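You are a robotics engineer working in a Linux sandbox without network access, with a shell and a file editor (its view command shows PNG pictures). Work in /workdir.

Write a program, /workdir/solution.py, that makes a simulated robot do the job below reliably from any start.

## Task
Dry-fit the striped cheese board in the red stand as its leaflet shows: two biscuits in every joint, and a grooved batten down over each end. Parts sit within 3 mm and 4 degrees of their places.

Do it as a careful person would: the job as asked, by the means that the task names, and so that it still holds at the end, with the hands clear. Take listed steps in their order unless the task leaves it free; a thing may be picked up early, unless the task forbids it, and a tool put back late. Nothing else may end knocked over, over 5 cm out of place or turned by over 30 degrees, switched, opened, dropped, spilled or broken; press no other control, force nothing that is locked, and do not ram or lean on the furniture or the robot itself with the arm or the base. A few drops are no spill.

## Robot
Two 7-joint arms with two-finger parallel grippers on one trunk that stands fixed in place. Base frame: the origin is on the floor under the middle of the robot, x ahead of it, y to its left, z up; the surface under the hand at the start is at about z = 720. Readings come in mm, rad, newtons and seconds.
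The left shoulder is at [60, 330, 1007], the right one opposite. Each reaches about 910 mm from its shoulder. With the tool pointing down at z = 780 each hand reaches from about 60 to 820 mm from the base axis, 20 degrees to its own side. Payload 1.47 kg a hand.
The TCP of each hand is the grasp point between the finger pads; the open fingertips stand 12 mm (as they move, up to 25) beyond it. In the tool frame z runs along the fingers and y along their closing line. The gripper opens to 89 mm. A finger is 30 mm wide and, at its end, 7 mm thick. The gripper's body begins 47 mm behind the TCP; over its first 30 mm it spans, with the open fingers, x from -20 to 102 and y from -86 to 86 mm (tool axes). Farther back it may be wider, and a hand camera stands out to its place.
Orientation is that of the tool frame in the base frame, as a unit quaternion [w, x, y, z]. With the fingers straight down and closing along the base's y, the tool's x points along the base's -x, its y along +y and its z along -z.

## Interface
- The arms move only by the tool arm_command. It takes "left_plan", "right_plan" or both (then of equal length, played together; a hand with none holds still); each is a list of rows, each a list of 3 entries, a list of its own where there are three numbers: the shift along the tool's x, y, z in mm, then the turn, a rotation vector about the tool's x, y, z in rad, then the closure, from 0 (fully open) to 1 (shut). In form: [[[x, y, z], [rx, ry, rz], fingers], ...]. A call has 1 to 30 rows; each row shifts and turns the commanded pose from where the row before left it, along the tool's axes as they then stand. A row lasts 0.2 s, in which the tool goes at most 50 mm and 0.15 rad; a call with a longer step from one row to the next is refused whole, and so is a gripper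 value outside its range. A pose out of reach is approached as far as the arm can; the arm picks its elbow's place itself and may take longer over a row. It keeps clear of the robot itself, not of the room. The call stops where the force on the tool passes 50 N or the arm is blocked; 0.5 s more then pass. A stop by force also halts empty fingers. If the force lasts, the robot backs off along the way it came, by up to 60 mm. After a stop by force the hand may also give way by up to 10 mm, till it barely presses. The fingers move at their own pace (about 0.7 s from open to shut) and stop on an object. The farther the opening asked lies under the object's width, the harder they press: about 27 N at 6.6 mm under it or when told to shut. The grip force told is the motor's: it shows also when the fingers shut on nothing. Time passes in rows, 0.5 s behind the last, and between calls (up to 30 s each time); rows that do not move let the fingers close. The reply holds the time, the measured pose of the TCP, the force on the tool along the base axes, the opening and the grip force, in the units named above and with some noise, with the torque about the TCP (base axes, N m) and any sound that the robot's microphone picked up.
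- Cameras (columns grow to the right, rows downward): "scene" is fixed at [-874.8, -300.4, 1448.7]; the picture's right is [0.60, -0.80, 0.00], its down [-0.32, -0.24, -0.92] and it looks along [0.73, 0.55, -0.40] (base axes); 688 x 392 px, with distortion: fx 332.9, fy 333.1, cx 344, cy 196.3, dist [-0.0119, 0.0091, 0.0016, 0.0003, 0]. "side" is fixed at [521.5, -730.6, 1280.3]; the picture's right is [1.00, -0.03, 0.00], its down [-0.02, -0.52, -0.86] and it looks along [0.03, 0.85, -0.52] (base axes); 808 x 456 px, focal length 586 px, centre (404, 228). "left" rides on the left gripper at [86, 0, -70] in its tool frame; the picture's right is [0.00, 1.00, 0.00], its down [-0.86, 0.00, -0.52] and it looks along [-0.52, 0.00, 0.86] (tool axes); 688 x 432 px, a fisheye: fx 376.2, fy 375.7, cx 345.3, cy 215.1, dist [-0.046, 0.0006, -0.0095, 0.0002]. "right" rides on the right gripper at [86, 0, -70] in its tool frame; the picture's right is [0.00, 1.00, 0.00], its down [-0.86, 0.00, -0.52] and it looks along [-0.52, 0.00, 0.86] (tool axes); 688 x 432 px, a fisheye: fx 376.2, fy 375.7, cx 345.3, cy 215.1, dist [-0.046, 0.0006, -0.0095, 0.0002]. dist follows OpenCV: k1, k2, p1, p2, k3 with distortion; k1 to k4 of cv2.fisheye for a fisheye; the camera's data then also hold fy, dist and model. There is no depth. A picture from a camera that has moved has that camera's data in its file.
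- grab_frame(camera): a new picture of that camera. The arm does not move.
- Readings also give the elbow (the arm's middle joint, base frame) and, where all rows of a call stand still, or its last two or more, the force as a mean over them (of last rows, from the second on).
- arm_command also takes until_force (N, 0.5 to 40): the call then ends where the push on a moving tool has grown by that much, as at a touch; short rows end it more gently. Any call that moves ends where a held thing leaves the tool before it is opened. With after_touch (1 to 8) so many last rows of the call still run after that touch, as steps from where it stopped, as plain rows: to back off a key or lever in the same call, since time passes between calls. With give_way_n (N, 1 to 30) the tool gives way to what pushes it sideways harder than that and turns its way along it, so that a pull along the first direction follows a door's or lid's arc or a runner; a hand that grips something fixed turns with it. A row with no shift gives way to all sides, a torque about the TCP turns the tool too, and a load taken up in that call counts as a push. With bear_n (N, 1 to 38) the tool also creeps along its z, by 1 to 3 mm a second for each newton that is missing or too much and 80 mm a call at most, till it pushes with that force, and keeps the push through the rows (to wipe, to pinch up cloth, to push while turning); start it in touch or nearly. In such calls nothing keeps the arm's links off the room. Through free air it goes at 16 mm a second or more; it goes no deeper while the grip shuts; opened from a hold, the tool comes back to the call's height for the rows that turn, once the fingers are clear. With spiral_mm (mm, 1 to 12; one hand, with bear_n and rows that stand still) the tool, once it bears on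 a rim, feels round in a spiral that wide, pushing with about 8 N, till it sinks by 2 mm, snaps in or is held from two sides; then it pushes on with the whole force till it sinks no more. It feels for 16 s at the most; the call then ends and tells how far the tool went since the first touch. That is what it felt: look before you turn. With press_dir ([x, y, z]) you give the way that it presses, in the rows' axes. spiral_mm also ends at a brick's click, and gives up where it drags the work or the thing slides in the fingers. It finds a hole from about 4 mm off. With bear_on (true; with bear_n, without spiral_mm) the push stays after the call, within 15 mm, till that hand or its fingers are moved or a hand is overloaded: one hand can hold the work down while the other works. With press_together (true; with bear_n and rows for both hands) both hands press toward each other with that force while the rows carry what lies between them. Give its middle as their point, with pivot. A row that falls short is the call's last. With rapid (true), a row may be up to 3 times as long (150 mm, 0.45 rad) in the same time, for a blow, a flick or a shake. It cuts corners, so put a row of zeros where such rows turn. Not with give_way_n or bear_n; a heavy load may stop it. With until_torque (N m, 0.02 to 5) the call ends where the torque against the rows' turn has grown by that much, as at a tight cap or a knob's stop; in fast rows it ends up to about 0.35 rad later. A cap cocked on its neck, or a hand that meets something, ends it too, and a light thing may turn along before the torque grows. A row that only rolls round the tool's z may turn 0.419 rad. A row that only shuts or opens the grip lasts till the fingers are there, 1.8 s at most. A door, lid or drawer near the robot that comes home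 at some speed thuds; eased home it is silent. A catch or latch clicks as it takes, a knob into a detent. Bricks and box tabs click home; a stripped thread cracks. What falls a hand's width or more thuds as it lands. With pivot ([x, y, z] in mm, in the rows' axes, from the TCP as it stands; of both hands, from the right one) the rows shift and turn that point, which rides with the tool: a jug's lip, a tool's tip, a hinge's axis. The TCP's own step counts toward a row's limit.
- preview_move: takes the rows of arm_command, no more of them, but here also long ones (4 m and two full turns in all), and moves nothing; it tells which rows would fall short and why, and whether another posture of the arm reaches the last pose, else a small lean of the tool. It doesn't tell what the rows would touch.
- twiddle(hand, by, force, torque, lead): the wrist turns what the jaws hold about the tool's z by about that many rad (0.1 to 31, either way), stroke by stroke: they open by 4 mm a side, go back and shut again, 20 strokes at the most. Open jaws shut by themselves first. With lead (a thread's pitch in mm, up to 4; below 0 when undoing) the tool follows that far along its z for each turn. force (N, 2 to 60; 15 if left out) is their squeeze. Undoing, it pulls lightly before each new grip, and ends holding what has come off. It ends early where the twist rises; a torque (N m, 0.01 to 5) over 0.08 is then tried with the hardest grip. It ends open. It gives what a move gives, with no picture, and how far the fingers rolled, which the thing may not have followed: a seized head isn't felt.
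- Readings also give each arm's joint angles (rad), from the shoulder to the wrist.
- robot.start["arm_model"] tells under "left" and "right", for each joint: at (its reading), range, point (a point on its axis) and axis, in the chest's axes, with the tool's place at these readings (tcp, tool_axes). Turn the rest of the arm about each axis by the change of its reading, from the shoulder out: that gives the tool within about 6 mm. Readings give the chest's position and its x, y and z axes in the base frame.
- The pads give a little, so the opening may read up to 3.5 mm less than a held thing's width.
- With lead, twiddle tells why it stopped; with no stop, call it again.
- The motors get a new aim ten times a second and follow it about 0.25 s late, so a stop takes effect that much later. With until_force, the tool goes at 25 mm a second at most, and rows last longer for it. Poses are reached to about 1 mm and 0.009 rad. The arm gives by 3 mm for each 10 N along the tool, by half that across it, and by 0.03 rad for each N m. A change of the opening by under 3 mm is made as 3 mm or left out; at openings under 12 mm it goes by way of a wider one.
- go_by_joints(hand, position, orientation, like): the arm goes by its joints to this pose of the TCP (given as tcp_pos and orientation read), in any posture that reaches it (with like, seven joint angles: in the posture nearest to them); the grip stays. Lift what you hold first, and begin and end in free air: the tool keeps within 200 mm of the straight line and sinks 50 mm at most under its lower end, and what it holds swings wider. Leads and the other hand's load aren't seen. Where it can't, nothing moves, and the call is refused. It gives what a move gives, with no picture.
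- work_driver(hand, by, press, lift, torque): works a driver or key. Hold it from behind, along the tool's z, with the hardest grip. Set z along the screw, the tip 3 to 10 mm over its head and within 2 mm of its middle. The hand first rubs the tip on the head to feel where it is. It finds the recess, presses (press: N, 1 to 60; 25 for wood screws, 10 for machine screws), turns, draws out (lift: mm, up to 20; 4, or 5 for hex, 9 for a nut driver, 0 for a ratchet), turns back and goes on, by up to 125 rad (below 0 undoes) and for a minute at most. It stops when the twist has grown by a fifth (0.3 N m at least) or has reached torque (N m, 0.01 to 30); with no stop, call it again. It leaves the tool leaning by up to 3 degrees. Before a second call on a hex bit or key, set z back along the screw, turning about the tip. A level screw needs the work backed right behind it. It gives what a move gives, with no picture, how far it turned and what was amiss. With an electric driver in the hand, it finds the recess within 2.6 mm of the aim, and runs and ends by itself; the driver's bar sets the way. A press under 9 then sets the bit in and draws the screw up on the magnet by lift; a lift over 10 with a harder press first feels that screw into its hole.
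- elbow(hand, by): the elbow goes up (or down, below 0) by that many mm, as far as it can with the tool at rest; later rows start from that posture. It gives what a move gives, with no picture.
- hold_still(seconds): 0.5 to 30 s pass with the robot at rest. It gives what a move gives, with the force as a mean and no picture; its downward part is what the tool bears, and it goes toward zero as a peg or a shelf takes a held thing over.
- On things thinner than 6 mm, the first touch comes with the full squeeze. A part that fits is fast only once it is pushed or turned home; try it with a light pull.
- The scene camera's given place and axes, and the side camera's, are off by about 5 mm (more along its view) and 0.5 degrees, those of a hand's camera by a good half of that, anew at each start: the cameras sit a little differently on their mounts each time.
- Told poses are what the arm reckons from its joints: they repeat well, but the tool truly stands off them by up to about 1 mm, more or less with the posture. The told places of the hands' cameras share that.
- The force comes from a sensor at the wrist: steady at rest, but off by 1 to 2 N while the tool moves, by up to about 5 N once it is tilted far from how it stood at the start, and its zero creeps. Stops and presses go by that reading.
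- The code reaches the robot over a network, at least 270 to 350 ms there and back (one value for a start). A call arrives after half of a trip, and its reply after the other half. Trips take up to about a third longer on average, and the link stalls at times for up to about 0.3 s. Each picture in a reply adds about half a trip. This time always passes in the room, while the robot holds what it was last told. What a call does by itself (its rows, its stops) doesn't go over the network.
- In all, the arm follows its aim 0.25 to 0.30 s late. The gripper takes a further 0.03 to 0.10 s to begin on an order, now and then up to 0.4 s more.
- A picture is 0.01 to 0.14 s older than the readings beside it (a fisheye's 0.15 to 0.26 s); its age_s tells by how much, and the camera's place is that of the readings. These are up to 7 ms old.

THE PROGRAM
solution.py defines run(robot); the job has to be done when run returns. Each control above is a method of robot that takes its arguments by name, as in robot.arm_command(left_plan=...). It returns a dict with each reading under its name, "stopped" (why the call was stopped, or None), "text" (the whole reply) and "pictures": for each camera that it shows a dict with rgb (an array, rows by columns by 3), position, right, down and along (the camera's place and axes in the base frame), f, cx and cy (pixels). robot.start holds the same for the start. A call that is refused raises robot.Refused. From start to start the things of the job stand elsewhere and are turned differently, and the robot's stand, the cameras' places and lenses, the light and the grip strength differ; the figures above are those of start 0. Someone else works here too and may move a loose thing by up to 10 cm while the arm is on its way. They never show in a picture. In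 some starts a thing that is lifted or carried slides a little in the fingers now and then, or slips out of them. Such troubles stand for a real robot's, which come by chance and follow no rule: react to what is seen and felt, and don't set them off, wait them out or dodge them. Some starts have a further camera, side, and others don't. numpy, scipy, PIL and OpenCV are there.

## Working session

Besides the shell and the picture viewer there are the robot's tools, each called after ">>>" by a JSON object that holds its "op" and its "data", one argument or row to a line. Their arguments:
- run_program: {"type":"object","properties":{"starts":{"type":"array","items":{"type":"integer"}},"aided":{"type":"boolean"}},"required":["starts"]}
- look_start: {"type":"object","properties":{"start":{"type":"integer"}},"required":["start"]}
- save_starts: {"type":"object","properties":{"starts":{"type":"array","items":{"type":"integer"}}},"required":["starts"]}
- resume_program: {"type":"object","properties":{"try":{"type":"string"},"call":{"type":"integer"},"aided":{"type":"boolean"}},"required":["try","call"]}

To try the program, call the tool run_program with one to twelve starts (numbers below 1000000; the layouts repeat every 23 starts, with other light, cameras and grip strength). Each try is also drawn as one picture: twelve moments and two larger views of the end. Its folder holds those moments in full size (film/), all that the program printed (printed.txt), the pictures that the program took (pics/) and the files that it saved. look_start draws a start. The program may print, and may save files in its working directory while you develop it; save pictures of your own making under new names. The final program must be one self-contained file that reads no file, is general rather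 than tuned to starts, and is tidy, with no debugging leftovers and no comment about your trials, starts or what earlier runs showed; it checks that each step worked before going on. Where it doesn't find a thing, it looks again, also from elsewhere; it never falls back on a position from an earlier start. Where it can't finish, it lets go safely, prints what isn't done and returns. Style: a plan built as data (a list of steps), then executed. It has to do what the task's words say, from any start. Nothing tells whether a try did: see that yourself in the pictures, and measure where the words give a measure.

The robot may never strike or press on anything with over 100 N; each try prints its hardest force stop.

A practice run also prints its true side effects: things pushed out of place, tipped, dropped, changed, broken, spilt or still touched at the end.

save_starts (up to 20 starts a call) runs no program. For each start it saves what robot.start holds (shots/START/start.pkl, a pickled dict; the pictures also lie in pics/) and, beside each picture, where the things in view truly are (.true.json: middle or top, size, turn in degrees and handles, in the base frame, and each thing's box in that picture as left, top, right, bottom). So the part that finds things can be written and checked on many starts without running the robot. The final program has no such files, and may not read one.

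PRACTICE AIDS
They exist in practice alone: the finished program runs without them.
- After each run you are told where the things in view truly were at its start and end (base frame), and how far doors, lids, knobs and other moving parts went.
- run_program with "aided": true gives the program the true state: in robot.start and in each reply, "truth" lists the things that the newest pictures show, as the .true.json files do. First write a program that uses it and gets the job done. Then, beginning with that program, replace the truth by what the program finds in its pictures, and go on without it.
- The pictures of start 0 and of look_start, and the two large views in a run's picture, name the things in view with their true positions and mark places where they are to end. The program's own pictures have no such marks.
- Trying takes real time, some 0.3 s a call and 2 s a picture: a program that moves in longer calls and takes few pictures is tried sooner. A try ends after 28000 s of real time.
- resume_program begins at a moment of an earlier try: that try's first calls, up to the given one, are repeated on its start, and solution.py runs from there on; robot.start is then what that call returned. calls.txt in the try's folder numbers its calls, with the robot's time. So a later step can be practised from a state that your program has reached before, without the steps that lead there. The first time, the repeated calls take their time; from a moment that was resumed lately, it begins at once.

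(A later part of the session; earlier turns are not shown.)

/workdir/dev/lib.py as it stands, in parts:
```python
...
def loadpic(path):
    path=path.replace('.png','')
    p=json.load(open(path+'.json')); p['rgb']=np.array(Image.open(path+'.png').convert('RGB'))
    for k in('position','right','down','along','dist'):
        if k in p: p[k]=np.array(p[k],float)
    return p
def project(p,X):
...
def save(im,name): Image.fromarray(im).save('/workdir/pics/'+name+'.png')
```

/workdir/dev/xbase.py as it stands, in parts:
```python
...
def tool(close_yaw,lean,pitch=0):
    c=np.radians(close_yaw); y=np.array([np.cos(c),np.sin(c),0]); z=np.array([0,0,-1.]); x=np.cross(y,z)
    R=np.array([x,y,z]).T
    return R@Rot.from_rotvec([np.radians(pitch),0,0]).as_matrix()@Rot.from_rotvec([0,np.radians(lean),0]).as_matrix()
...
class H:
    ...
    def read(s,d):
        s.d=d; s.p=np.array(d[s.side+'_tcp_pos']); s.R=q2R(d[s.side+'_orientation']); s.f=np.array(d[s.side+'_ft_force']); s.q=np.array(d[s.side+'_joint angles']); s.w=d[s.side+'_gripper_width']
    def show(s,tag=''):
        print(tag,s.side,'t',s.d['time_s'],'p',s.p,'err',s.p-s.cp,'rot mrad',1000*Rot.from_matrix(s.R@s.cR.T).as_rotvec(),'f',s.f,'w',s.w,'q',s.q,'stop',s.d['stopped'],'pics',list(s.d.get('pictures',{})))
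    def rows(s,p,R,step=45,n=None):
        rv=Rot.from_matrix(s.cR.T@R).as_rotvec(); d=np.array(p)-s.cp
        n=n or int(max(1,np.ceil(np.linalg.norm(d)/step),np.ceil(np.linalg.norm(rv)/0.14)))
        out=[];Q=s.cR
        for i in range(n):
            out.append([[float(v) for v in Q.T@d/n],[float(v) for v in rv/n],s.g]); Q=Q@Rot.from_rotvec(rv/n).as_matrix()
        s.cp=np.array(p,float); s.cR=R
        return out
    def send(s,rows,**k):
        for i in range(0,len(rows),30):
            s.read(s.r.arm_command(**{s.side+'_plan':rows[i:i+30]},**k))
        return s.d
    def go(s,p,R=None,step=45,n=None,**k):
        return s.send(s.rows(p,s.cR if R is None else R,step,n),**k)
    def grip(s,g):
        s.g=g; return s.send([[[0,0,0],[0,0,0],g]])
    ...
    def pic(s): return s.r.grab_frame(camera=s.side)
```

```bash
cd /workdir; ls runs/004_start21 runs/004_start21/pics | head -70; grep -E "^[a-z+0-9. ]+ (left|right) t " runs/004_start21/printed.txt; head -5 runs/004_start21/calls.txt | cut -c1-300; grep dict_keys runs/004_start21/printed.txt | cut -c1-900
```

```text
runs/004_start21:
calls.txt
film
film.png
pics
printed.txt
solution.py

runs/004_start21/pics:
000_left.json
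000_left.png
000_right.json
000_right.png
000_scene.json
000_scene.png
000_side.json
000_side.png
002_left.json
002_left.png
005_left.json
005_left.png
007_left.json
007_left.png
009_left.json
009_left.png
019_left.json
019_left.png
021_left.json
021_left.png
024_left.json
024_left.png
029_left.json
029_left.png
035_right.json
035_right.png
037_right.json
037_right.png
039_right.json
039_right.png
043_right.json
043_right.png
045_right.json
045_right.png
054_right.json
054_right.png
a left t 3.1 p [600.2 150.4 950.3] err [0.2 0.4 0.3] rot mrad [ 1.35  0.98 -1.74] f [0.4 0.5 0.4] w 88.8 q [-0.54  0.38  0.78  1.83  0.33  0.96 -1.56] stop None pics []
b left t 6.0 p [724.7  89.8 850.9] err [-0.3 -0.2  0.9] rot mrad [ 1.35  0.98 -1.74] f [0.1 0.2 0.3] w 88.8 q [-0.15  0.97  0.59  1.18  0.07  0.98 -1.42] stop None pics []
c left t 7.9 p [725.1  40.8 791.2] err [0.1 0.8 1.2] rot mrad [ 1.35  0.98 -1.74] f [ 0.3  0.  -0.7] w 88.8 q [-0.04  1.1   0.56  1.1   0.04  0.89 -1.39] stop None pics []
d left t 10.6 p [724.8 157.9 790. ] err [-0.2 -2.1  0. ] rot mrad [ 1.35  0.98 -1.74] f [0.6 0.2 0. ] w 88.8 q [-0.26  1.02  0.58  1.25  0.06  0.92 -1.55] stop None pics []
zero left t 12.9 p [724.9 160.  790.3] err [-0.1  0.   0.3] rot mrad [ 1.35  0.98 -1.74] f [ 0.5  0.4 -0.1] w 88.8 q [-0.27  1.02  0.58  1.25  0.06  0.92 -1.55] stop None pics []
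zero3 left t 14.4 p [724.9 159.9 790.3] err [-0.1 -0.1  0.3] rot mrad [ 1.35  0.98 -1.74] f [0.4 0.7 0.1] w 88.8 q [-0.27  1.02  0.58  1.25  0.06  0.92 -1.55] stop None pics []
+.3 left t 15.4 p [724.9 159.9 790.3] err [-0.1 -0.1  0. ] rot mrad [ 1.35  0.98 -1.74] f [0.5 0.8 0.1] w 88.8 q [-0.27  1.02  0.58  1.25  0.06  0.92 -1.55] stop None pics []
+.3x left t 16.4 p [724.9 159.9 790.3] err [-0.4 -0.1  0. ] rot mrad [ 1.35  0.98 -1.74] f [0.3 0.6 0. ] w 88.8 q [-0.27  1.02  0.58  1.25  0.06  0.92 -1.55] stop None pics []
+.3x left t 17.5 p [724.9 159.9 790.3] err [-0.7 -0.1  0. ] rot mrad [ 1.35  0.98 -1.74] f [ 0.4  0.5 -0.2] w 88.8 q [-0.27  1.02  0.58  1.25  0.06  0.92 -1.55] stop None pics []
e left t 21.0 p [625.  134.8 860.3] err [-0.71  0.16  0.3 ] rot mrad [-2.7   0.65  0.18] f [0.2 0.1 0.2] w 88.8 q [-0.29  0.89  0.72  1.29 -0.05  1.35 -1.98] stop None pics []
f left t 22.8 p [586.5  89.1 794.9] err [-0.64  0.42 -0.1 ] rot mrad [-3.03  2.62  1.7 ] f [0.6 0.3 0.3] w 88.8 q [-0.27  0.9   0.72  1.51 -0.05  1.11 -1.95] stop None pics []
g left t 24.8 p [650.4 164.9 795.1] err [-1.02 -0.38  0.1 ] rot mrad [-3.52  2.39 -0.04] f [0.3 0.  0.1] w 88.8 q [-0.27  1.06  0.65  1.15 -0.09  1.34 -2.05] stop None pics []
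h left t 31.1 p [620.  150.8 900. ] err [0.  0.8 0. ] rot mrad [ 3.59 -2.59  2.66] f [-0.1  0.4  0.2] w 88.8 q [ 0.23  0.27  0.11  2.02 -0.28  0.54  0.55] stop None pics []
leaflet left t 34.0 p [700.1 150.3 901.1] err [0.1 0.3 1.1] rot mrad [-3.07  3.32 -5.53] f [-0.2 -0.1 -0.2] w 88.8 q [ 0.62  0.5  -0.25  2.08 -2.66  0.91  3.  ] stop None pics []
park left t 40.9 p [499.3 350.5 950.3] err [-0.7  0.5  0.3] rot mrad [ 1.41 -4.24  2.83] f [0.1 0.2 0. ] w 88.8 q [-0.1  -0.08  0.05  2.18  0.    1.04 -1.62] stop None pics []
r right t 43.3 p [ 560.7 -250.6  950. ] err [ 0.7 -0.6  0. ] rot mrad [ 5.84 -1.97 -3.48] f [ 0.1  0.3 -0.1] w 88.8 q [ 0.41  0.18 -0.5   1.96  0.69  1.18 -1.98] stop None pics []
rack right t 45.6 p [ 592.3 -199.7  794.2] err [-0.7  0.3 -0.8] rot mrad [3.11 0.   0.  ] f [0.2 0.3 0.1] w 88.8 q [ 0.37  0.54 -0.34  1.92  0.96  0.93 -2.17] stop None pics []
rack right t 47.6 p [ 593.  -250.1  800.5] err [ 0.  -0.1  0.5] rot mrad [ 0.26 -1.25 -0.65] f [0.3 0.  0. ] w 88.8 q [ 0.06  0.67 -0.29  1.81  1.18  1.33 -2.48] stop None pics []
batten right t 51.3 p [ 729.9 -299.6  935.8] err [-0.1  0.4  0.8] rot mrad [1.75 3.33 3.86] f [0.7 0.3 0.6] w 88.8 q [ 0.05  0.86 -0.37  0.97  0.8   1.52 -1.9 ] stop None pics []
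batten right t 53.5 p [ 729.8 -349.9  880.5] err [-0.2  0.1  0.5] rot mrad [ 1.62 -1.41  2.45] f [ 0.4  0.4 -0.2] w 88.8 q [-0.3   1.19 -0.13  0.71  1.08  1.73 -2.05] stop None pics []
grip 0.3 right t 57.6 p [ 599.8 -349.5  960.1] err [-0.2  0.5  0.1] rot mrad [0.39 0.   0.  ] f [0.2 0.  0.1] w 62.0 q [ 0.1   0.35 -0.41  1.68  0.67  1.37 -2.09] stop None pics []
grip 0.6 right t 58.8 p [ 599.8 -349.5  960.1] err [-0.2  0.5  0.1] rot mrad [0.39 0.   0.  ] f [ 0.3  0.2 -0.1] w 36.0 q [ 0.1   0.35 -0.41  1.68  0.67  1.37 -2.09] stop None pics []
grip 0.8 right t 60.0 p [ 599.8 -349.5  960.1] err [-0.2  0.5  0.1] rot mrad [0.39 0.   0.  ] f [0.2 0.2 0. ] w 18.2 q [ 0.1   0.35 -0.41  1.68  0.67  1.37 -2.09] stop None pics []
grip 0.9 right t 61.3 p [ 599.8 -349.5  960.1] err [-0.2  0.5  0.1] rot mrad [0.39 0.   0.  ] f [0.3 0.1 0.3] w 7.9 q [ 0.1   0.35 -0.41  1.68  0.67  1.37 -2.09] stop None pics []
grip 1 right t 62.6 p [ 599.8 -349.5  960.1] err [-0.2  0.5  0.1] rot mrad [0.39 0.   0.  ] f [0.2 0.1 0.1] w 0.0 q [ 0.1   0.35 -0.41  1.68  0.67  1.37 -2.09] stop None pics []
over right t 65.5 p [ 559.8 -379.7  788.8] err [-0.2  0.3 -1.2] rot mrad [1.41 4.24 0.  ] f [0.  0.  0.2] w 0.0 q [ 0.38  0.43 -0.49  2.1   0.31  0.69 -1.89] stop None pics []
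touch right t 68.5 p [ 560.2 -379.9  744.3] err [ 0.2  0.1 14.3] rot mrad [1.41 4.24 0.  ] f [ 0.  -0.1  0.3] w 0.0 q [ 0.32  0.53 -0.42  2.1   0.38  0.59 -1.94] stop stopped in row 11 (right hand): the force on the tool changed by as much as was asked; the commanded pose now lies on the row's line, as far along as the tool got pics []
zero3 right t 70.7 p [ 560.  -379.8  745.3] err [ 0.   0.2 15.3] rot mrad [1.41 4.24 0.  ] f [ 0.   0.1 -0.3] w 0.0 q [ 0.32  0.53 -0.42  2.1   0.38  0.59 -1.94] stop None pics []
up10 right t 71.8 p [ 559.4 -379.9  755. ] err [-0.6  0.1 25. ] rot mrad [1.41 4.24 0.  ] f [ 0.2  0.1 -0.2] w 0.0 q [ 0.33  0.5  -0.43  2.1   0.36  0.61 -1.93] stop None pics []
1 3.1 s arm_command
2 3.5 s grab_frame
3 6.0 s arm_command
4 6.3 s grab_frame
5 7.9 s arm_command
dict_keys(['stopped', 'text', 'time_s', 'left_tcp_pos', 'left_orientation', 'left_ft_force', 'left_wrist_torque', 'left_gripper_width', 'left_grip_force', 'left_joint angles', 'left_elbow', 'right_tcp_pos', 'right_orientation', 'right_ft_force', 'right_wrist_torque', 'right_gripper_width', 'right_grip_force', 'right_joint angles', 'right_elbow', "left joints allow a turn about the tool's z of", 'chest position', 'chest axes', 'pictures'])
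dict_keys(['stopped', 'text', 'taken', 'pictures']) taken
```

```bash
cd /workdir; cat > dev/mont.py <<'E'
import sys
from PIL import Image, ImageDraw
def mont(files,out,cols=2,scale=1.0,crop=None):
    ims=[Image.open(f).convert('RGB') for f in files]
    if crop: ims=[i.crop(crop) for i in ims]
    ims=[i.resize((int(i.width*scale),int(i.height*scale)),Image.LANCZOS) for i in ims]
    w=max(i.width for i in ims);h=max(i.height for i in ims)
    W=Image.new('RGB',(w*cols,h*((len(ims)+cols-1)//cols)))
    for k,i in enumerate(ims):
        ImageDraw.Draw(i).text((4,4),files[k].split('/')[-1],fill=(255,255,0)); W.paste(i,(k%cols*w,k//cols*h))
    W.save(out)
if __name__=='__main__':
    import glob
    d=glob.glob('/workdir/runs/'+sys.argv[1]+'*')[0]; cols=int(sys.argv[2]); sc=float(sys.argv[3])
    fs=[sorted(glob.glob(d+'/pics/'+(a if '_' in a else a.zfill(3)+'_')+'*.png'))[0] for a in sys.argv[4:]]
    mont(fs,'/workdir/pics/a.png',cols,sc)
E
python3 dev/mont.py 004 2 1 5 7 9 19 21 24 37 39 43 45 29 54
```

```text
(no output)
```

View /workdir/pics/a.png

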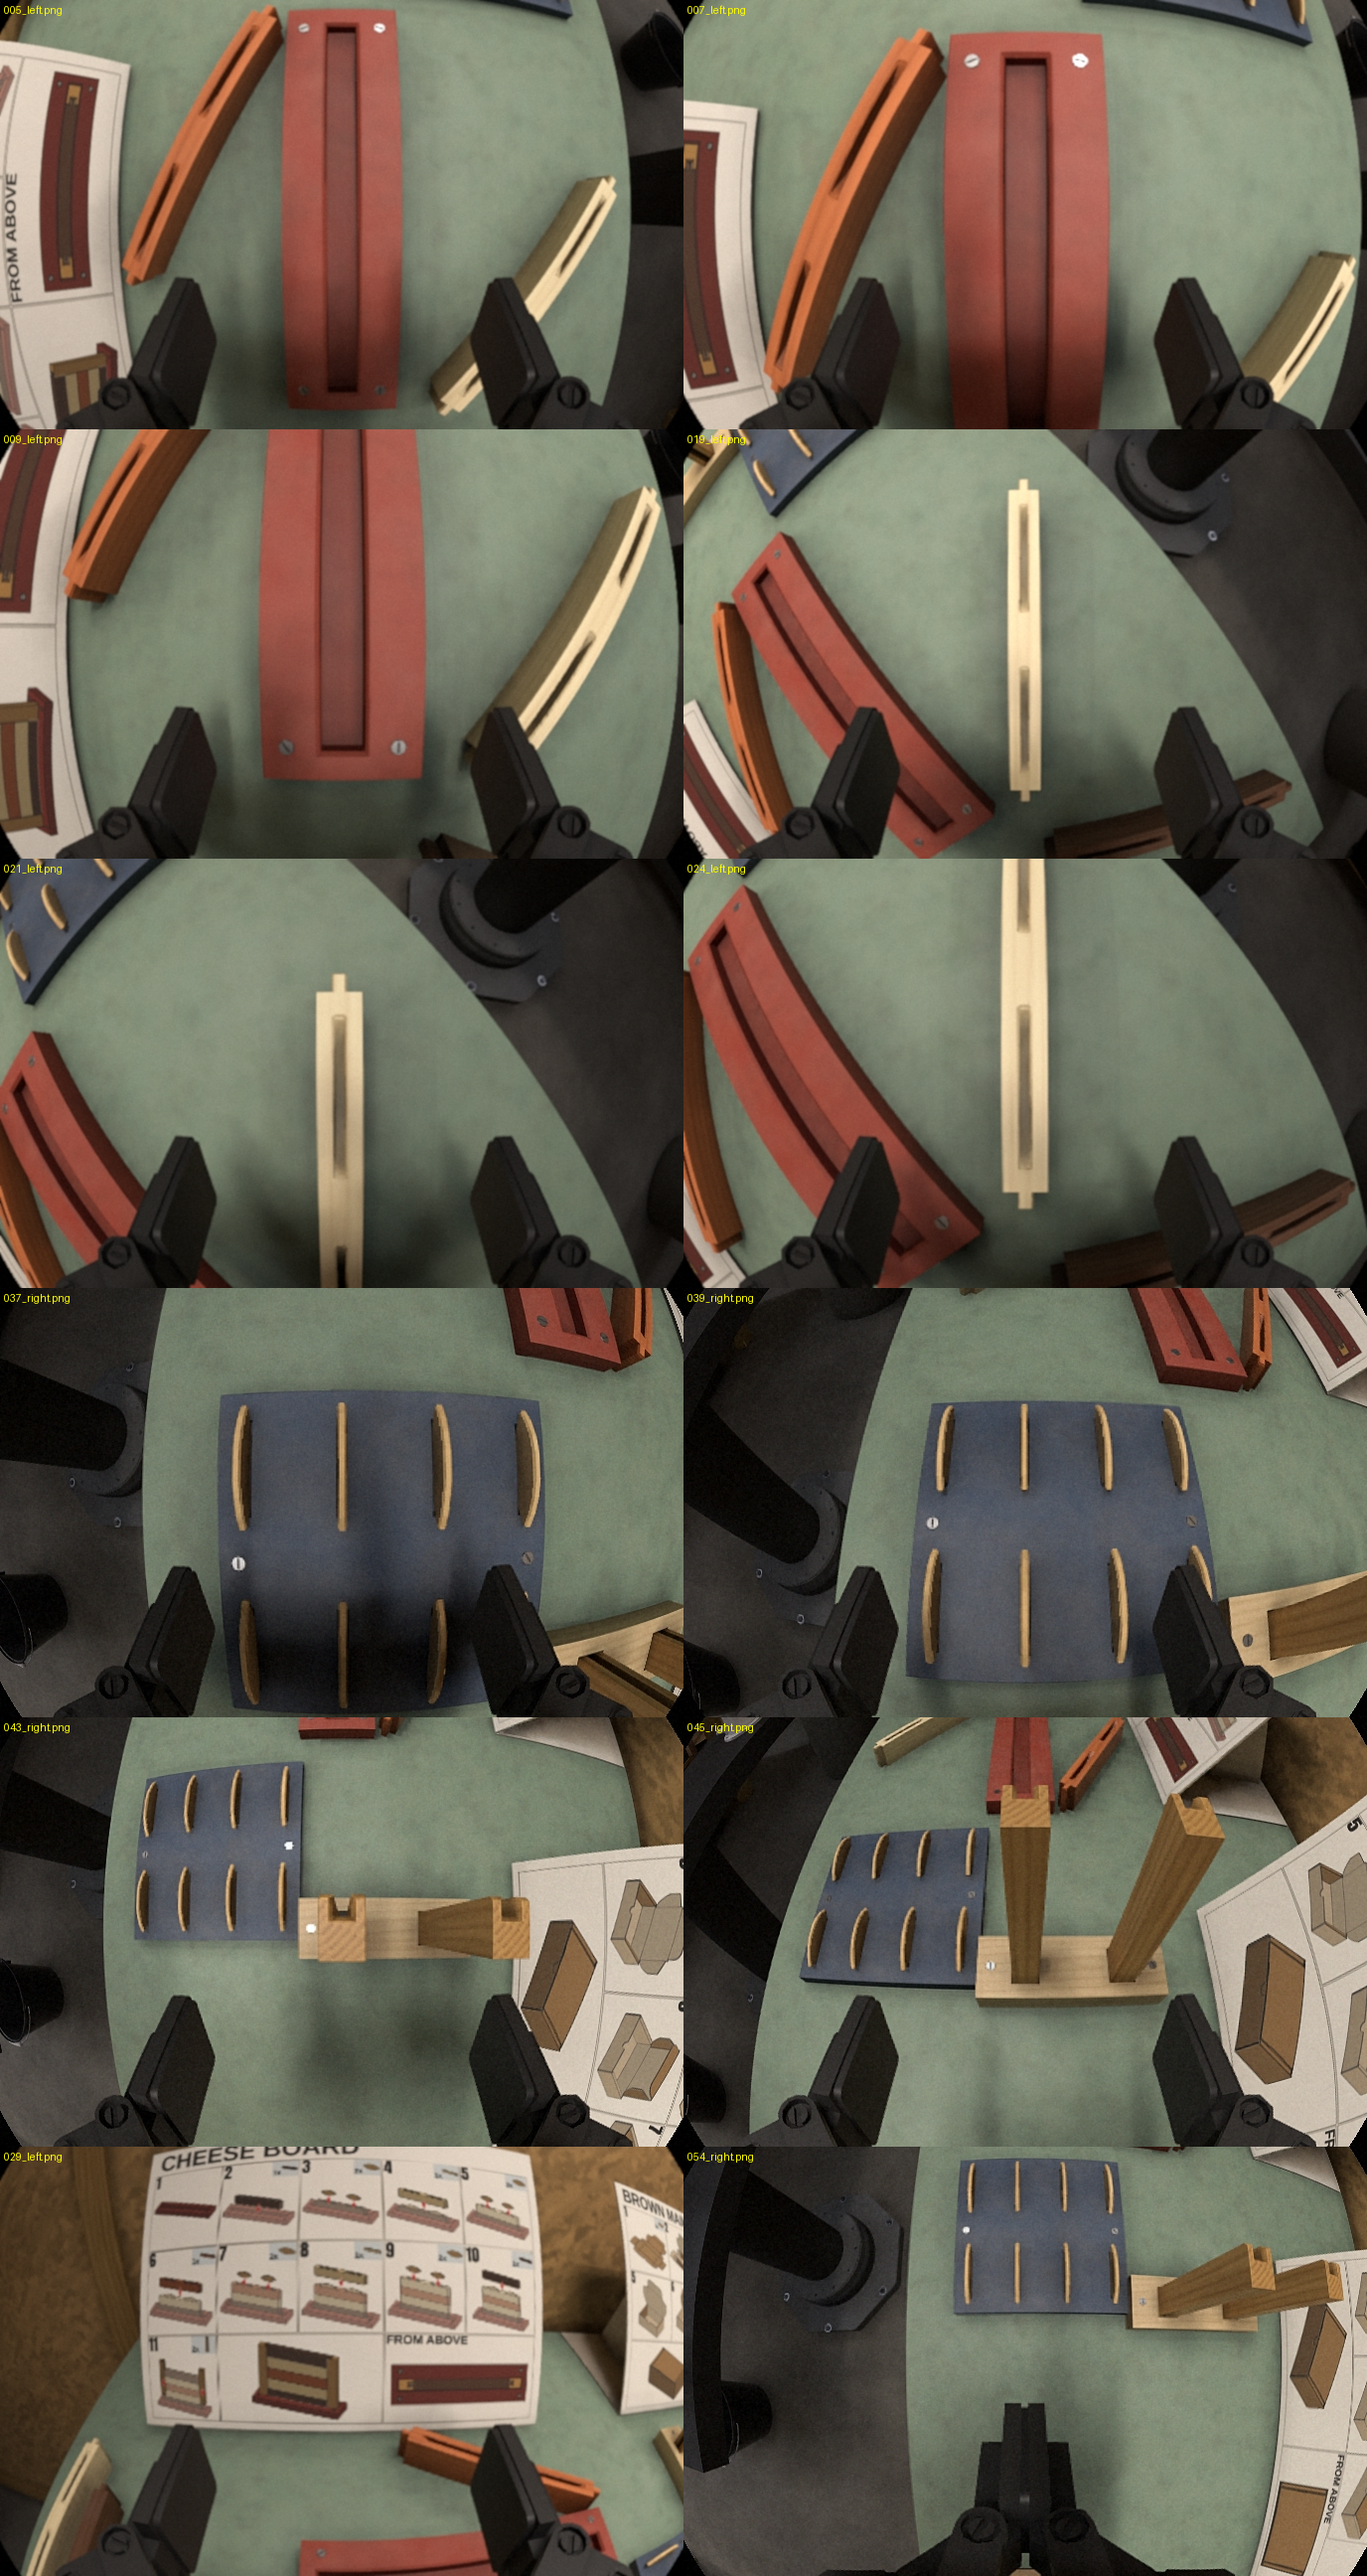

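```bash
cd /workdir; cat >> dev/lib.py <<'E'
def plane(p,o,u,v,ur,vr,s):
    # columns along u, rows along v
    us=ur[0]+np.arange(int((ur[1]-ur[0])*s))/s; vs=vr[0]+np.arange(int((vr[1]-vr[0])*s))/s
    X=np.array(o,float)+us[None,:,None]*np.array(u,float)+vs[:,None,None]*np.array(v,float)
    uv=project(p,X).astype(np.float32)
    return cv2.remap(p['rgb'],uv[...,0],uv[...,1],cv2.INTER_CUBIC)
def ticks(im,ur,vr,s,step=10):
    im=im.copy(); h,w=im.shape[:2]
    for a in np.arange(np.ceil(ur[0]/step)*step,ur[1],step):
        c=int(round((a-ur[0])*s)); im[::8,min(c,w-1)]=(0,255,255); cv2.putText(im,'%g'%a,(c-10,10),0,0.35,(255,255,0),1)
    for a in np.arange(np.ceil(vr[0]/step)*step,vr[1],step):
        r=int(round((a-vr[0])*s)); im[min(r,h-1),::8]=(0,255,255); cv2.putText(im,'%g'%a,(0,r+4),0,0.35,(255,255,0),1)
    return im
def pl(p,o,u,v,ur,vr,s,step=10): return ticks(plane(p,o,u,v,ur,vr,s),ur,vr,s,step)
def vst(ims):
    w=max(i.shape[1] for i in ims); return np.vstack([np.pad(i,((0,2),(0,w-i.shape[1]),(0,0))) for i in ims])
def hst(ims):
    h=max(i.shape[0] for i in ims); return np.hstack([np.pad(i,((0,h-i.shape[0]),(0,2),(0,0))) for i in ims])
def rp(run,n):
    import glob
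    return loadpic(sorted(glob.glob('/workdir/runs/%03d_*/pics/%03d_*.png'%(run,n)))[0])
E
python3 -c "
import sys; sys.path.insert(0,'dev')
from lib import *
a=np.radians(50);u=[np.cos(a),np.sin(a),0];v=[np.sin(a),-np.cos(a),0]
ims=[pl(rp(4,n),[600,104,754],u,v,(-105,105),(-15,15),6) for n in(19,21,24)]
ims+=[pl(rp(4,n),[725,50,736],[0,1,0],[1,0,0],(-140,70) if n!=9 else (-70,140),(-20,20),6) for n in(7,9)]
ims+=[hst([pl(rp(4,43),[730,-260,896],[0,1,0],[1,0,0],(-20,20),(-15,15),10,5),pl(rp(4,45),[730,-260,896],[0,1,0],[1,0,0],(-20,20),(-15,15),10,5),pl(rp(4,29),[885,150,720],[0,-1,0],[-.59,0,-.807],(-210,-110),(-110,-10),4,500)])]
ims+=[pl(rp(4,37),[549,-146,737],[0,1,0],[0,0,-1],(-40,40),(-20,15),7),]
ims[-1]=hst([ims[-1],pl(rp(4,37),[681,-146,737],[0,1,0],[0,0,-1],(-40,40),(-20,15),7)])
save(vst(ims),'a')
"
```

```text
(no output)
```

View /workdir/pics/a.png

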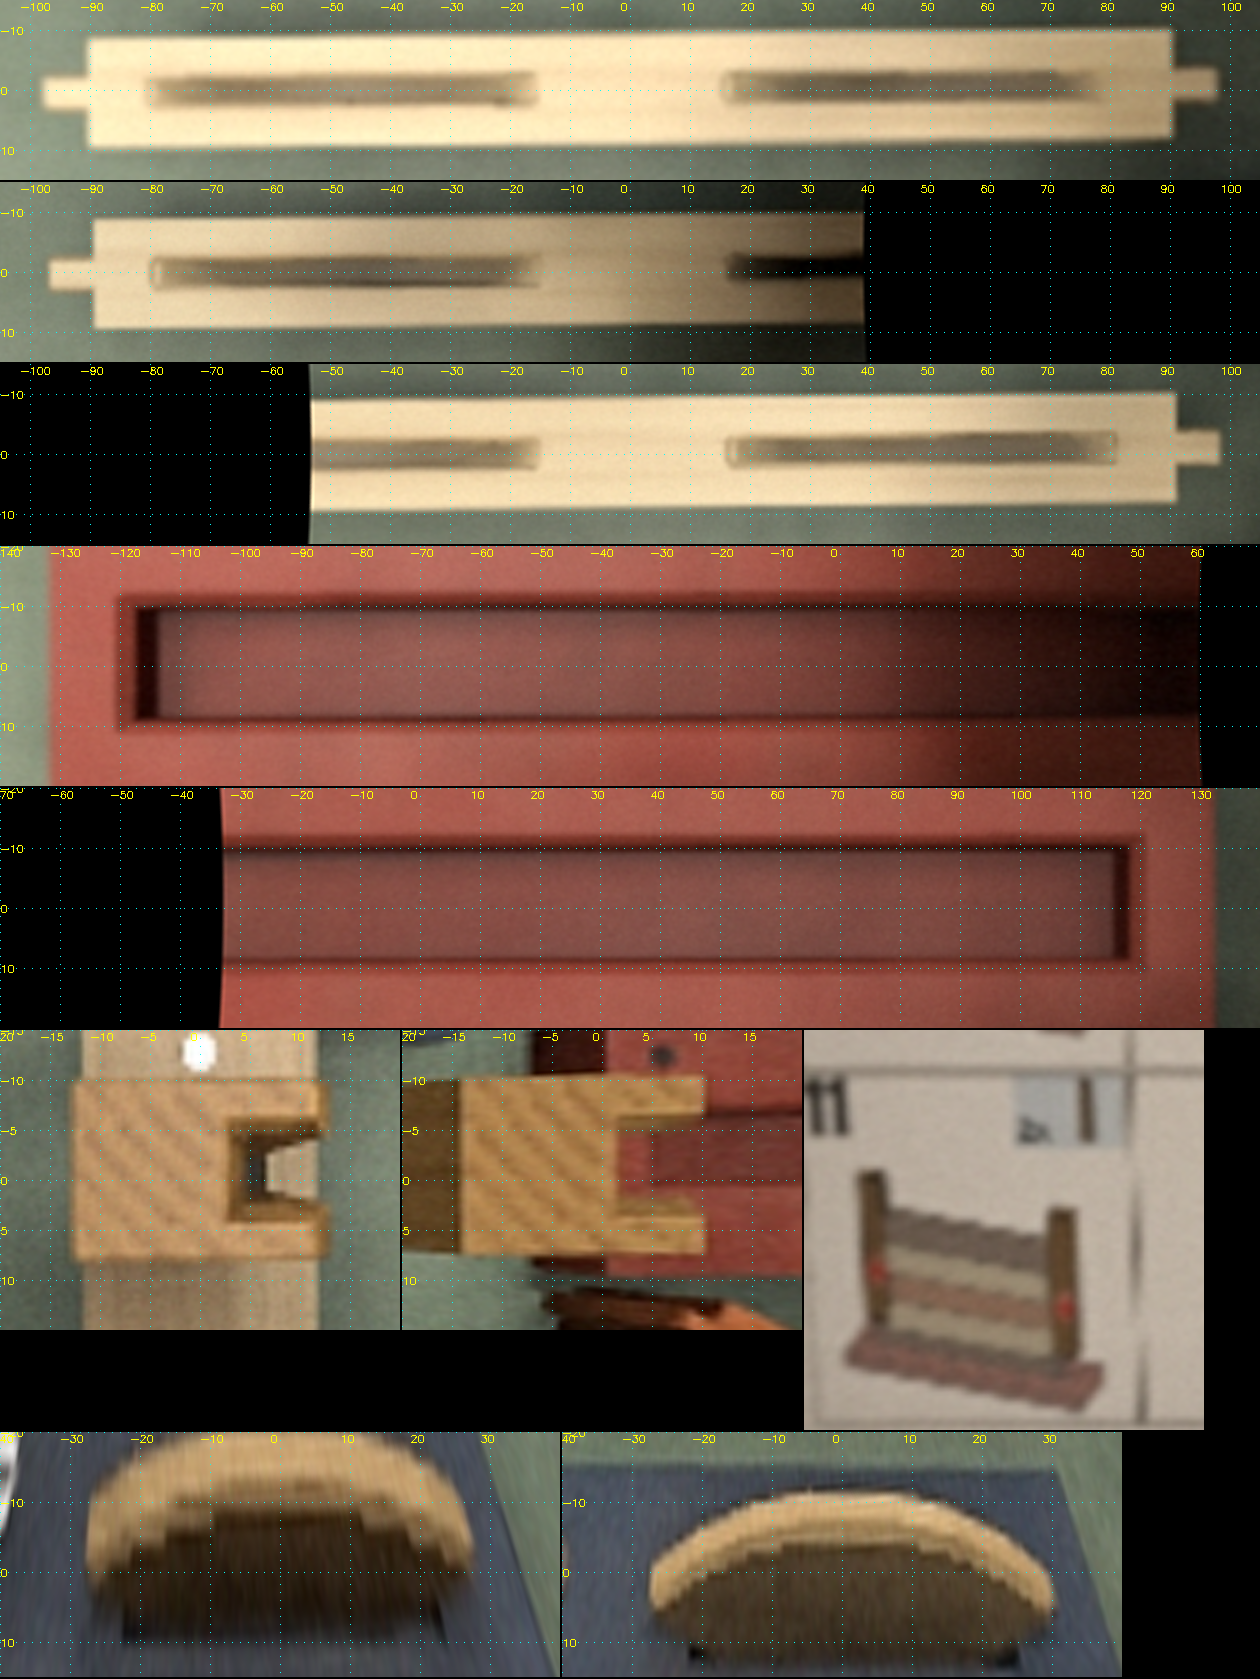

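```bash
cd /workdir && cat > dev/x2.py <<'E'
def G(w): return float(np.clip(1-w/89.,0,1))
def run(robot):
    L=H(robot,'left'); R=H(robot,'right')
    L.go([725,80,830],tool(180,35)); L.show('a')
    L.send([[[0,0,0],[0,0,0],0.]]*2); L.show('still')
    for i in range(6):
        L.go(L.cp+[0.3,0,0]); L.show('+.3x')
    for i in range(4):
        L.go(L.cp+[-0.6,0,0]); L.show('-.6x')
    for i in range(4):
        L.go(L.cp+[0,0.5,0]); L.show('+.5y')
    for i in range(3):
        L.send(L.rows(L.cp+[0.2,0,10],L.cR)+L.rows(L.cp+[0,0,-10],L.cR,n=2)+[[[0,0,0],[0,0,0],0.]]*2); L.show('+.2x with bob')
    for i in range(3):
        L.go(L.cp,Rot.from_rotvec([0,0,.002]).as_matrix()@L.cR); L.show('yaw 2mrad')
    # gripper shape
    L.g=G(30)
    L.go([520,60,900],tool(180,0)); L.show('pose')
    R.go([520,-230,1000],tool(90,0)); R.go([520,-200,950],tool(0,0)); R.go([520,-160,930],tool(0,90+20)); R.show('viewer'); R.pic()
    L.grip(G(12)); R.pic()
    L.grip(G(30))
    L.go([520,60,900],tool(270,0)); R.pic(); L.show('pose2')
    L.go([520,60,900],tool(360,0)); R.pic(); L.show('pose3')
    L.go([520,60,900],tool(270,0));L.go([520,60,900],tool(180,0))
    R.go([520,-250,950],tool(0,30))
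    # walnut stave
    c=np.array([599,275,0.]); T=tool(240,35)
    L.go(c+[0,0,860],T); L.show('over'); L.pic()
    z=T[:,2]
    tip=c+[0,0,740]
    L.go(tip-24*z+[0,0,40]); L.pic()
    L.go(tip-24*z,step=10); L.show('down'); L.pic()
    L.grip(1.0); L.show('grip'); L.pic()
    L.go(L.cp+[0,0,60]); L.show('lift'); L.pic()
    T=tool(180,35); z=T[:,2]
    tip=np.array([725,50,746.])
    L.go(tip-24*z+[-40,0,50],T); L.show('beside'); L.pic()
    L.go(tip-24*z+[0,0,20],T); L.show('above'); L.pic()
    L.go(tip-24*z+[0,0,-8],T,step=3,until_force=8); L.show('touch'); print(L.d['text']); L.pic()
    L.read(robot.hold_still(seconds=1)); L.show('hold')
    L.grip(G(30)); L.show('open')
    L.cp=L.p.copy(); L.go(L.p+[0,0,40]); L.pic()
    L.go(L.cp+[0,20,50]); L.pic()
E
cat dev/xbase.py dev/x2.py > solution.py
```

```text
(no output)
```

>>> {"op": "run_program", "data": {
  "starts": [21]
}}

```text
start 21: the program ran to its end; ended at 86 s after 59 calls; force stops 0; side effects: none; picture: runs/005_start21/film.png
truly, at the start (base frame, mm): tongued walnut stave middle [599.0, 275.0, 737.0], turned -30.0 degrees; tongued maple stave middle [736.0, 398.0, 737.0], turned -4.0 degrees; tongued cherry stave middle [814.0, 10.0, 737.0], turned 62.0 degrees; tongued maple stave middle [600.0, 104.0, 737.0], turned -130.0 degrees; tongued walnut stave middle [685.0, 357.0, 737.0], turned 0.0 degrees; oval beech biscuit middle [549.0, -146.0, 737.0], turned -90.0 degrees; oval beech biscuit middle [593.0, -146.0, 737.0], turned -90.0 degrees; oval beech biscuit middle [637.0, -146.0, 737.0], turned -90.0 degrees; oval beech biscuit middle [681.0, -146.0, 737.0], turned -90.0 degrees; oval beech biscuit middle [549.0, -234.0, 737.0], turned -90.0 degrees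; oval beech biscuit middle [593.0, -234.0, 737.0], turned -90.0 degrees; oval beech biscuit middle [637.0, -234.0, 737.0], turned -90.0 degrees; oval beech biscuit middle [681.0, -234.0, 737.0], turned -90.0 degrees; grooved oak batten middle [730.0, -260.0, 811.0], turned -90.0 degrees; grooved oak batten middle [800.0, -260.0, 811.0], turned -90.0 degrees; cheese board leaflet middle [982.0, 150.0, 853.0], turned -90.0 degrees
truly, at the end (base frame, mm): tongued walnut stave middle [725.0, 50.0, 745.0], turned -90.0 degrees; tongued maple stave middle [736.0, 398.0, 737.0], turned -4.0 degrees; tongued cherry stave middle [814.0, 10.0, 737.0], turned 62.0 degrees; tongued maple stave middle [600.0, 104.0, 737.0], turned -130.0 degrees; tongued walnut stave middle [685.0, 357.0, 737.0], turned 0.0 degrees; oval beech biscuit middle [549.0, -146.0, 737.0], turned -90.0 degrees; oval beech biscuit middle [593.0, -146.0, 737.0], turned -90.0 degrees; oval beech biscuit middle [637.0, -146.0, 737.0], turned -90.0 degrees; oval beech biscuit middle [681.0, -146.0, 737.0], turned -90.0 degrees; oval beech biscuit middle [549.0, -234.0, 737.0], turned -90.0 degrees; oval beech biscuit middle [593.0, -234.0, 737.0], turned -90.0 degrees; oval beech biscuit middle [637.0, -234.0, 737.0], turned -90.0 degrees; oval beech biscuit middle [681.0, -234.0, 737.0], turned -90.0 degrees; grooved oak batten middle [730.0, -260.0, 811.0], turned -90.0 degrees; grooved oak batten middle [800.0, -260.0, 811.0], turned -90.0 degrees; cheese board leaflet middle [982.0, 150.0, 853.0], turned -90.0 degrees
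truly, parts that move: brown mailer left inner wall turns from 90 (shut) to 0 (open) degrees: 0 at the start, 0 to 0 on the way, 0 at the end
0.64] rot mrad [ 3.25 -4.05 -0.94] f [ 0.   0.5 -0.3] w 29.7 q [-0.84  0.78  1.05  2.28  1.09 -0.34 -1.81] stop None pics []
grip left t 67.4 p [587.7 282.6 760. ] err [0.62 0.72 0.34] rot mrad [ 3.25 -4.05 -0.94] f [-0.1  0.3 -0.1] w 18.2 q [-0.84  0.78  1.05  2.28  1.09 -0.34 -1.81] stop None pics []
lift left t 69.2 p [586.5 282.4 819.8] err [-0.58  0.52  0.14] rot mrad [ 1.9  -1.71 -1.68] f [ 0.5  0.7 -0.6] w 18.2 q [-0.66  0.38  0.83  2.33  1.18 -0.02 -1.66] stop None pics []
beside left t 72.0 p [685.7  64.8 816.3] err [0.7  1.03 0.64] rot mrad [ 1.8  -4.97  3.05] f [ 0.6  0.7 -0.3] w 18.2 q [-0.11  0.87  0.5   1.45  0.31  0.78 -1.58] stop None pics []
above left t 74.0 p [725.4  63.8 785.8] err [0.4  0.03 0.14] rot mrad [ 1.8  -2.27  2.2 ] f [ 0.5  0.5 -0.6] w 18.2 q [-0.04  1.06  0.46  1.17  0.26  0.86 -1.56] stop None pics []
touch left t 77.1 p [725.5  63.8 769.4] err [ 0.5   0.03 11.74] rot mrad [ 1.8  -2.27  2.2 ] f [0.  0.6 0.1] w 18.2 q [-0.04  1.09  0.46  1.16  0.26  0.85 -1.57] stop stopped in row 9 (left hand): the force on the tool changed by as much as was asked; the commanded pose now lies on the row's line, as far along as the tool got pics []
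time_s: 77.1
left_tcp_pos: [725.5, 63.8, 769.4]
left_orientation: [0.211, 0.675, -0.674, 0.213]
left_ft_force: [0.0, 0.6, 0.1]
left_wrist_torque: [-0.04, 0.05, -0.02]
left_gripper_width: 18.2
left_grip_force: 27.0
left_joint angles: [-0.042, 1.093, 0.463, 1.157, 0.258, 0.846, -1.573]
left_elbow: [341.9, 318.1, 1100.1]
right_tcp_pos: [519.9, -250.2, 949.9]
right_orientation: [-0.184, 0.683, 0.682, 0.184]
right_ft_force: [0.1, -0.1, -0.1]
right_wrist_torque: [0.04, 0.03, 0.04]
right_gripper_width: 88.8
right_grip_force: 0.1
right_joint angles: [1.339, 0.218, -1.473, 2.1, 0.794, 1.234, -2.066]
right_elbow: [127.0, -275.1, 1292.1]
left joints allow a turn about the tool's z of: [1.745, -4.887]
chest position: [0.1, 0.1, 1006.9]
chest axes: [[1.0, 0.0, 0.0], [0.0, 1.0, 0.0], [0.0, 0.0, 1.0]]
stopped in row 9 (left hand): the force on the tool changed by as much as was asked; the commanded pose now lies on the row's line, as far along as the tool got
hold left t 79.4 p [725.5  63.8 769.4] err [ 0.5   0.03 11.74] rot mrad [ 0.46 -0.92  1.77] f [0.2 0.5 0.3] w 18.2 q [-0.04  1.09  0.46  1.16  0.26  0.85 -1.57] stop None pics []
open left t 80.6 p [725.5  63.9 769.3] err [ 0.5   0.13 11.64] rot mrad [ 0.46 -0.92  1.77] f [0.3 0.4 0.1] w 30.4 q [-0.04  1.09  0.46  1.16  0.26  0.85 -1.57] stop None pics []
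```

```bash
cd /workdir; d=$(ls -d runs/* | tail -1); echo $d; ls $d/pics/*.png | xargs -n1 basename | tr '\n' ' '; grep -E "^[-a-z+0-9. ]+ (left|right) t " $d/printed.txt | sed 's/ stop None pics \[\]//' 
```

```text
runs/005_start21
000_left.png 000_right.png 000_scene.png 000_side.png 033_right.png 036_right.png 039_right.png 042_right.png 049_left.png 051_left.png 054_left.png 056_left.png 058_left.png 061_left.png 063_left.png 066_left.png 071_left.png 073_left.png a left t 3.2 p [725.2  80.4 830.8] err [0.2 0.4 0.8] rot mrad [-2.24 -0.92  1.77] f [0.2 0.3 0.8] w 88.8 q [-0.19  1.03  0.65  1.2   0.07  0.92 -1.45]
still left t 4.4 p [724.8  80.5 830. ] err [-0.2  0.5  0. ] rot mrad [-0.89 -0.43 -1.35] f [0.  0.5 0.1] w 88.8 q [-0.19  1.03  0.65  1.2   0.07  0.92 -1.45]
+.3x left t 5.5 p [724.8  80.5 830. ] err [-0.5  0.5  0. ] rot mrad [-0.89 -0.43 -1.35] f [0.1 0.2 0.1] w 88.8 q [-0.19  1.03  0.65  1.2   0.07  0.92 -1.45]
+.3x left t 6.6 p [725.7  80.1 829.9] err [ 0.1  0.1 -0.1] rot mrad [-1.32  0.    0.  ] f [0.2 0.5 0.1] w 88.8 q [-0.18  1.03  0.65  1.19  0.07  0.92 -1.45]
+.3x left t 7.6 p [726.   80.3 830.2] err [0.1 0.3 0.2] rot mrad [-0.89 -0.43 -1.35] f [0.2 0.4 0.1] w 88.8 q [-0.18  1.03  0.65  1.19  0.07  0.92 -1.45]
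+.3x left t 8.6 p [726.   80.3 830.2] err [-0.2  0.3  0.2] rot mrad [-1.32  0.    0.  ] f [0.1 0.3 0. ] w 88.8 q [-0.18  1.03  0.65  1.19  0.07  0.92 -1.45]
+.3x left t 9.7 p [726.   80.3 830.2] err [-0.5  0.3  0.2] rot mrad [-1.32  0.    0.  ] f [ 0.1  0.4 -0.1] w 88.8 q [-0.18  1.03  0.65  1.19  0.07  0.92 -1.45]
+.3x left t 10.8 p [726.9  80.6 830. ] err [0.1 0.6 0. ] rot mrad [-1.32  0.    0.  ] f [0.2 0.2 0.2] w 88.8 q [-0.18  1.03  0.65  1.18  0.07  0.92 -1.45]
-.6x left t 11.8 p [725.8  80.5 830.5] err [-0.4  0.5  0.5] rot mrad [-2.67 -1.35  0.43] f [0.3 0.3 0. ] w 88.8 q [-0.18  1.03  0.65  1.19  0.07  0.92 -1.45]
-.6x left t 12.9 p [725.7  80.5 830.3] err [0.1 0.5 0.3] rot mrad [-1.32  0.    0.  ] f [ 0.3  0.5 -0.1] w 88.8 q [-0.18  1.03  0.65  1.19  0.07  0.92 -1.45]
-.6x left t 13.9 p [725.   80.5 830.4] err [0.  0.5 0.4] rot mrad [-2.24 -0.92  1.77] f [ 0.1  0.3 -0.1] w 88.8 q [-0.19  1.03  0.65  1.2   0.07  0.92 -1.45]
-.6x left t 15.0 p [724.8  80.4 830.1] err [0.4 0.4 0.1] rot mrad [-1.32  0.    0.  ] f [ 0.3  0.4 -0.2] w 88.8 q [-0.19  1.03  0.65  1.2   0.07  0.92 -1.45]
+.5y left t 16.0 p [724.8  80.4 830.1] err [ 0.4 -0.1  0.1] rot mrad [-1.32  0.    0.  ] f [ 0.3  0.2 -0.3] w 88.8 q [-0.19  1.03  0.65  1.2   0.07  0.92 -1.45]
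+.5y left t 17.1 p [724.8  80.4 830.1] err [ 0.4 -0.6  0.1] rot mrad [-1.32  0.    0.  ] f [0.2 0.4 0.1] w 88.8 q [-0.19  1.03  0.65  1.2   0.07  0.92 -1.45]
+.5y left t 18.1 p [723.8  81.6 830.1] err [-0.6  0.1  0.1] rot mrad [-1.32  0.    0.  ] f [ 0.4  0.4 -0.1] w 88.8 q [-0.19  1.02  0.65  1.21  0.07  0.91 -1.46]
+.5y left t 19.2 p [723.8  81.6 830. ] err [-0.6 -0.4  0. ] rot mrad [-1.32  0.    0.  ] f [ 0.6  0.3 -0.2] w 88.8 q [-0.19  1.02  0.65  1.21  0.07  0.91 -1.46]
+.2x with bob left t 21.0 p [724.5  82.  830.1] err [-0.1  0.   0.1] rot mrad [-0.89 -0.43 -1.35] f [0.5 0.3 0. ] w 88.8 q [-0.19  1.02  0.65  1.2   0.07  0.92 -1.46]
+.2x with bob left t 22.9 p [724.9  82.3 830.2] err [0.1 0.3 0.2] rot mrad [-1.32  0.    0.  ] f [0.3 0.4 0. ] w 88.8 q [-0.19  1.02  0.65  1.2   0.07  0.92 -1.46]
+.2x with bob left t 24.8 p [724.8  82.1 830. ] err [-0.2  0.1  0. ] rot mrad [-1.32  0.    0.  ] f [ 0.1  0.6 -0.1] w 88.8 q [-0.19  1.02  0.65  1.2   0.07  0.92 -1.46]
yaw 2mrad left t 25.8 p [724.7  82.1 830.1] err [-0.3  0.1  0.1] rot mrad [-1.32 -0.   -2.  ] f [0.4 0.4 0.1] w 88.8 q [-0.19  1.02  0.65  1.2   0.07  0.92 -1.46]
yaw 2mrad left t 26.9 p [724.7  82.1 830.1] err [-0.3  0.1  0.1] rot mrad [-1.32 -0.   -4.  ] f [0.3 0.4 0. ] w 88.8 q [-0.19  1.02  0.65  1.2   0.07  0.92 -1.46]
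yaw 2mrad left t 27.9 p [724.6  82.1 829.9] err [-0.4  0.1 -0.1] rot mrad [-1.32 -0.15  2.95] f [0.6 0.4 0. ] w 88.8 q [-0.19  1.02  0.65  1.21  0.08  0.91 -1.45]
pose left t 29.9 p [519.7  60.3 900.1] err [-0.3  0.3  0.1] rot mrad [-1.41 -7.07  2.83] f [0.  0.  0.4] w 29.7 q [ 0.04  0.31  0.54  1.9  -0.19  0.98 -0.9 ]
viewer right t 38.6 p [ 519.7 -160.6  929.8] err [-0.3 -0.6 -0.2] rot mrad [ 4.91 -1.62 -2.32] f [ 0.2  0.5 -0.2] w 88.8 q [ 0.33  0.83 -0.59  2.04  1.81  2.32 -2.68]
pose2 left t 45.3 p [519.7  60.4 899.6] err [-0.3  0.4 -0.4] rot mrad [ 2. -0.  0.] f [-0.2  0.5 -0.2] w 29.7 q [ 0.24  0.29  0.32  1.89 -0.11  0.98  0.61]
pose3 left t 49.2 p [519.9  60.6 900.1] err [-0.1  0.6  0.1] rot mrad [-1.41 -1.41 -2.83] f [ 0.1  0.3 -0.1] w 29.7 q [ 0.41  0.27  0.13  1.9  -0.04  0.97  2.13]
over left t 61.8 p [598.9 275.1 860.3] err [-0.1  0.1  0.3] rot mrad [ 1.83 -4.29 -3.86] f [ 0.4  0.2 -0.5] w 29.7 q [-0.53  0.24  0.68  2.33  0.98  0.12 -1.38]
down left t 65.7 p [588.1 282.6 760.3] err [1.02 0.72 0.64] rot mrad [ 3.25 -4.05 -0.94] f [ 0.   0.5 -0.3] w 29.7 q [-0.84  0.78  1.05  2.28  1.09 -0.34 -1.81]
grip left t 67.4 p [587.7 282.6 760. ] err [0.62 0.72 0.34] rot mrad [ 3.25 -4.05 -0.94] f [-0.1  0.3 -0.1] w 18.2 q [-0.84  0.78  1.05  2.28  1.09 -0.34 -1.81]
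lift left t 69.2 p [586.5 282.4 819.8] err [-0.58  0.52  0.14] rot mrad [ 1.9  -1.71 -1.68] f [ 0.5  0.7 -0.6] w 18.2 q [-0.66  0.38  0.83  2.33  1.18 -0.02 -1.66]
beside left t 72.0 p [685.7  64.8 816.3] err [0.7  1.03 0.64] rot mrad [ 1.8  -4.97  3.05] f [ 0.6  0.7 -0.3] w 18.2 q [-0.11  0.87  0.5   1.45  0.31  0.78 -1.58]
above left t 74.0 p [725.4  63.8 785.8] err [0.4  0.03 0.14] rot mrad [ 1.8  -2.27  2.2 ] f [ 0.5  0.5 -0.6] w 18.2 q [-0.04  1.06  0.46  1.17  0.26  0.86 -1.56]
touch left t 77.1 p [725.5  63.8 769.4] err [ 0.5   0.03 11.74] rot mrad [ 1.8  -2.27  2.2 ] f [0.  0.6 0.1] w 18.2 q [-0.04  1.09  0.46  1.16  0.26  0.85 -1.57] stop stopped in row 9 (left hand): the force on the tool changed by as much as was asked; the commanded pose now lies on the row's line, as far along as the tool got pics []
hold left t 79.4 p [725.5  63.8 769.4] err [ 0.5   0.03 11.74] rot mrad [ 0.46 -0.92  1.77] f [0.2 0.5 0.3] w 18.2 q [-0.04  1.09  0.46  1.16  0.26  0.85 -1.57]
open left t 80.6 p [725.5  63.9 769.3] err [ 0.5   0.13 11.64] rot mrad [ 0.46 -0.92  1.77] f [0.3 0.4 0.1] w 30.4 q [-0.04  1.09  0.46  1.16  0.26  0.85 -1.57]
```

```bash
cd /workdir; python3 dev/mont.py 005 2 1 54 58 61 63 71 73; cp pics/a.png pics/b.png; python3 -c "
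import sys; sys.path.insert(0,'dev')
from lib import *
ims=[pl(rp(5,n),[520,60,900],[1,0,0],[0,0,-1],(-130,130),(-200,40),1.7,20) for n in(33,36,39,42)]
save(vst([hst(ims[:2]),hst(ims[2:])]),'a')
"
```

```text
(no output)
```

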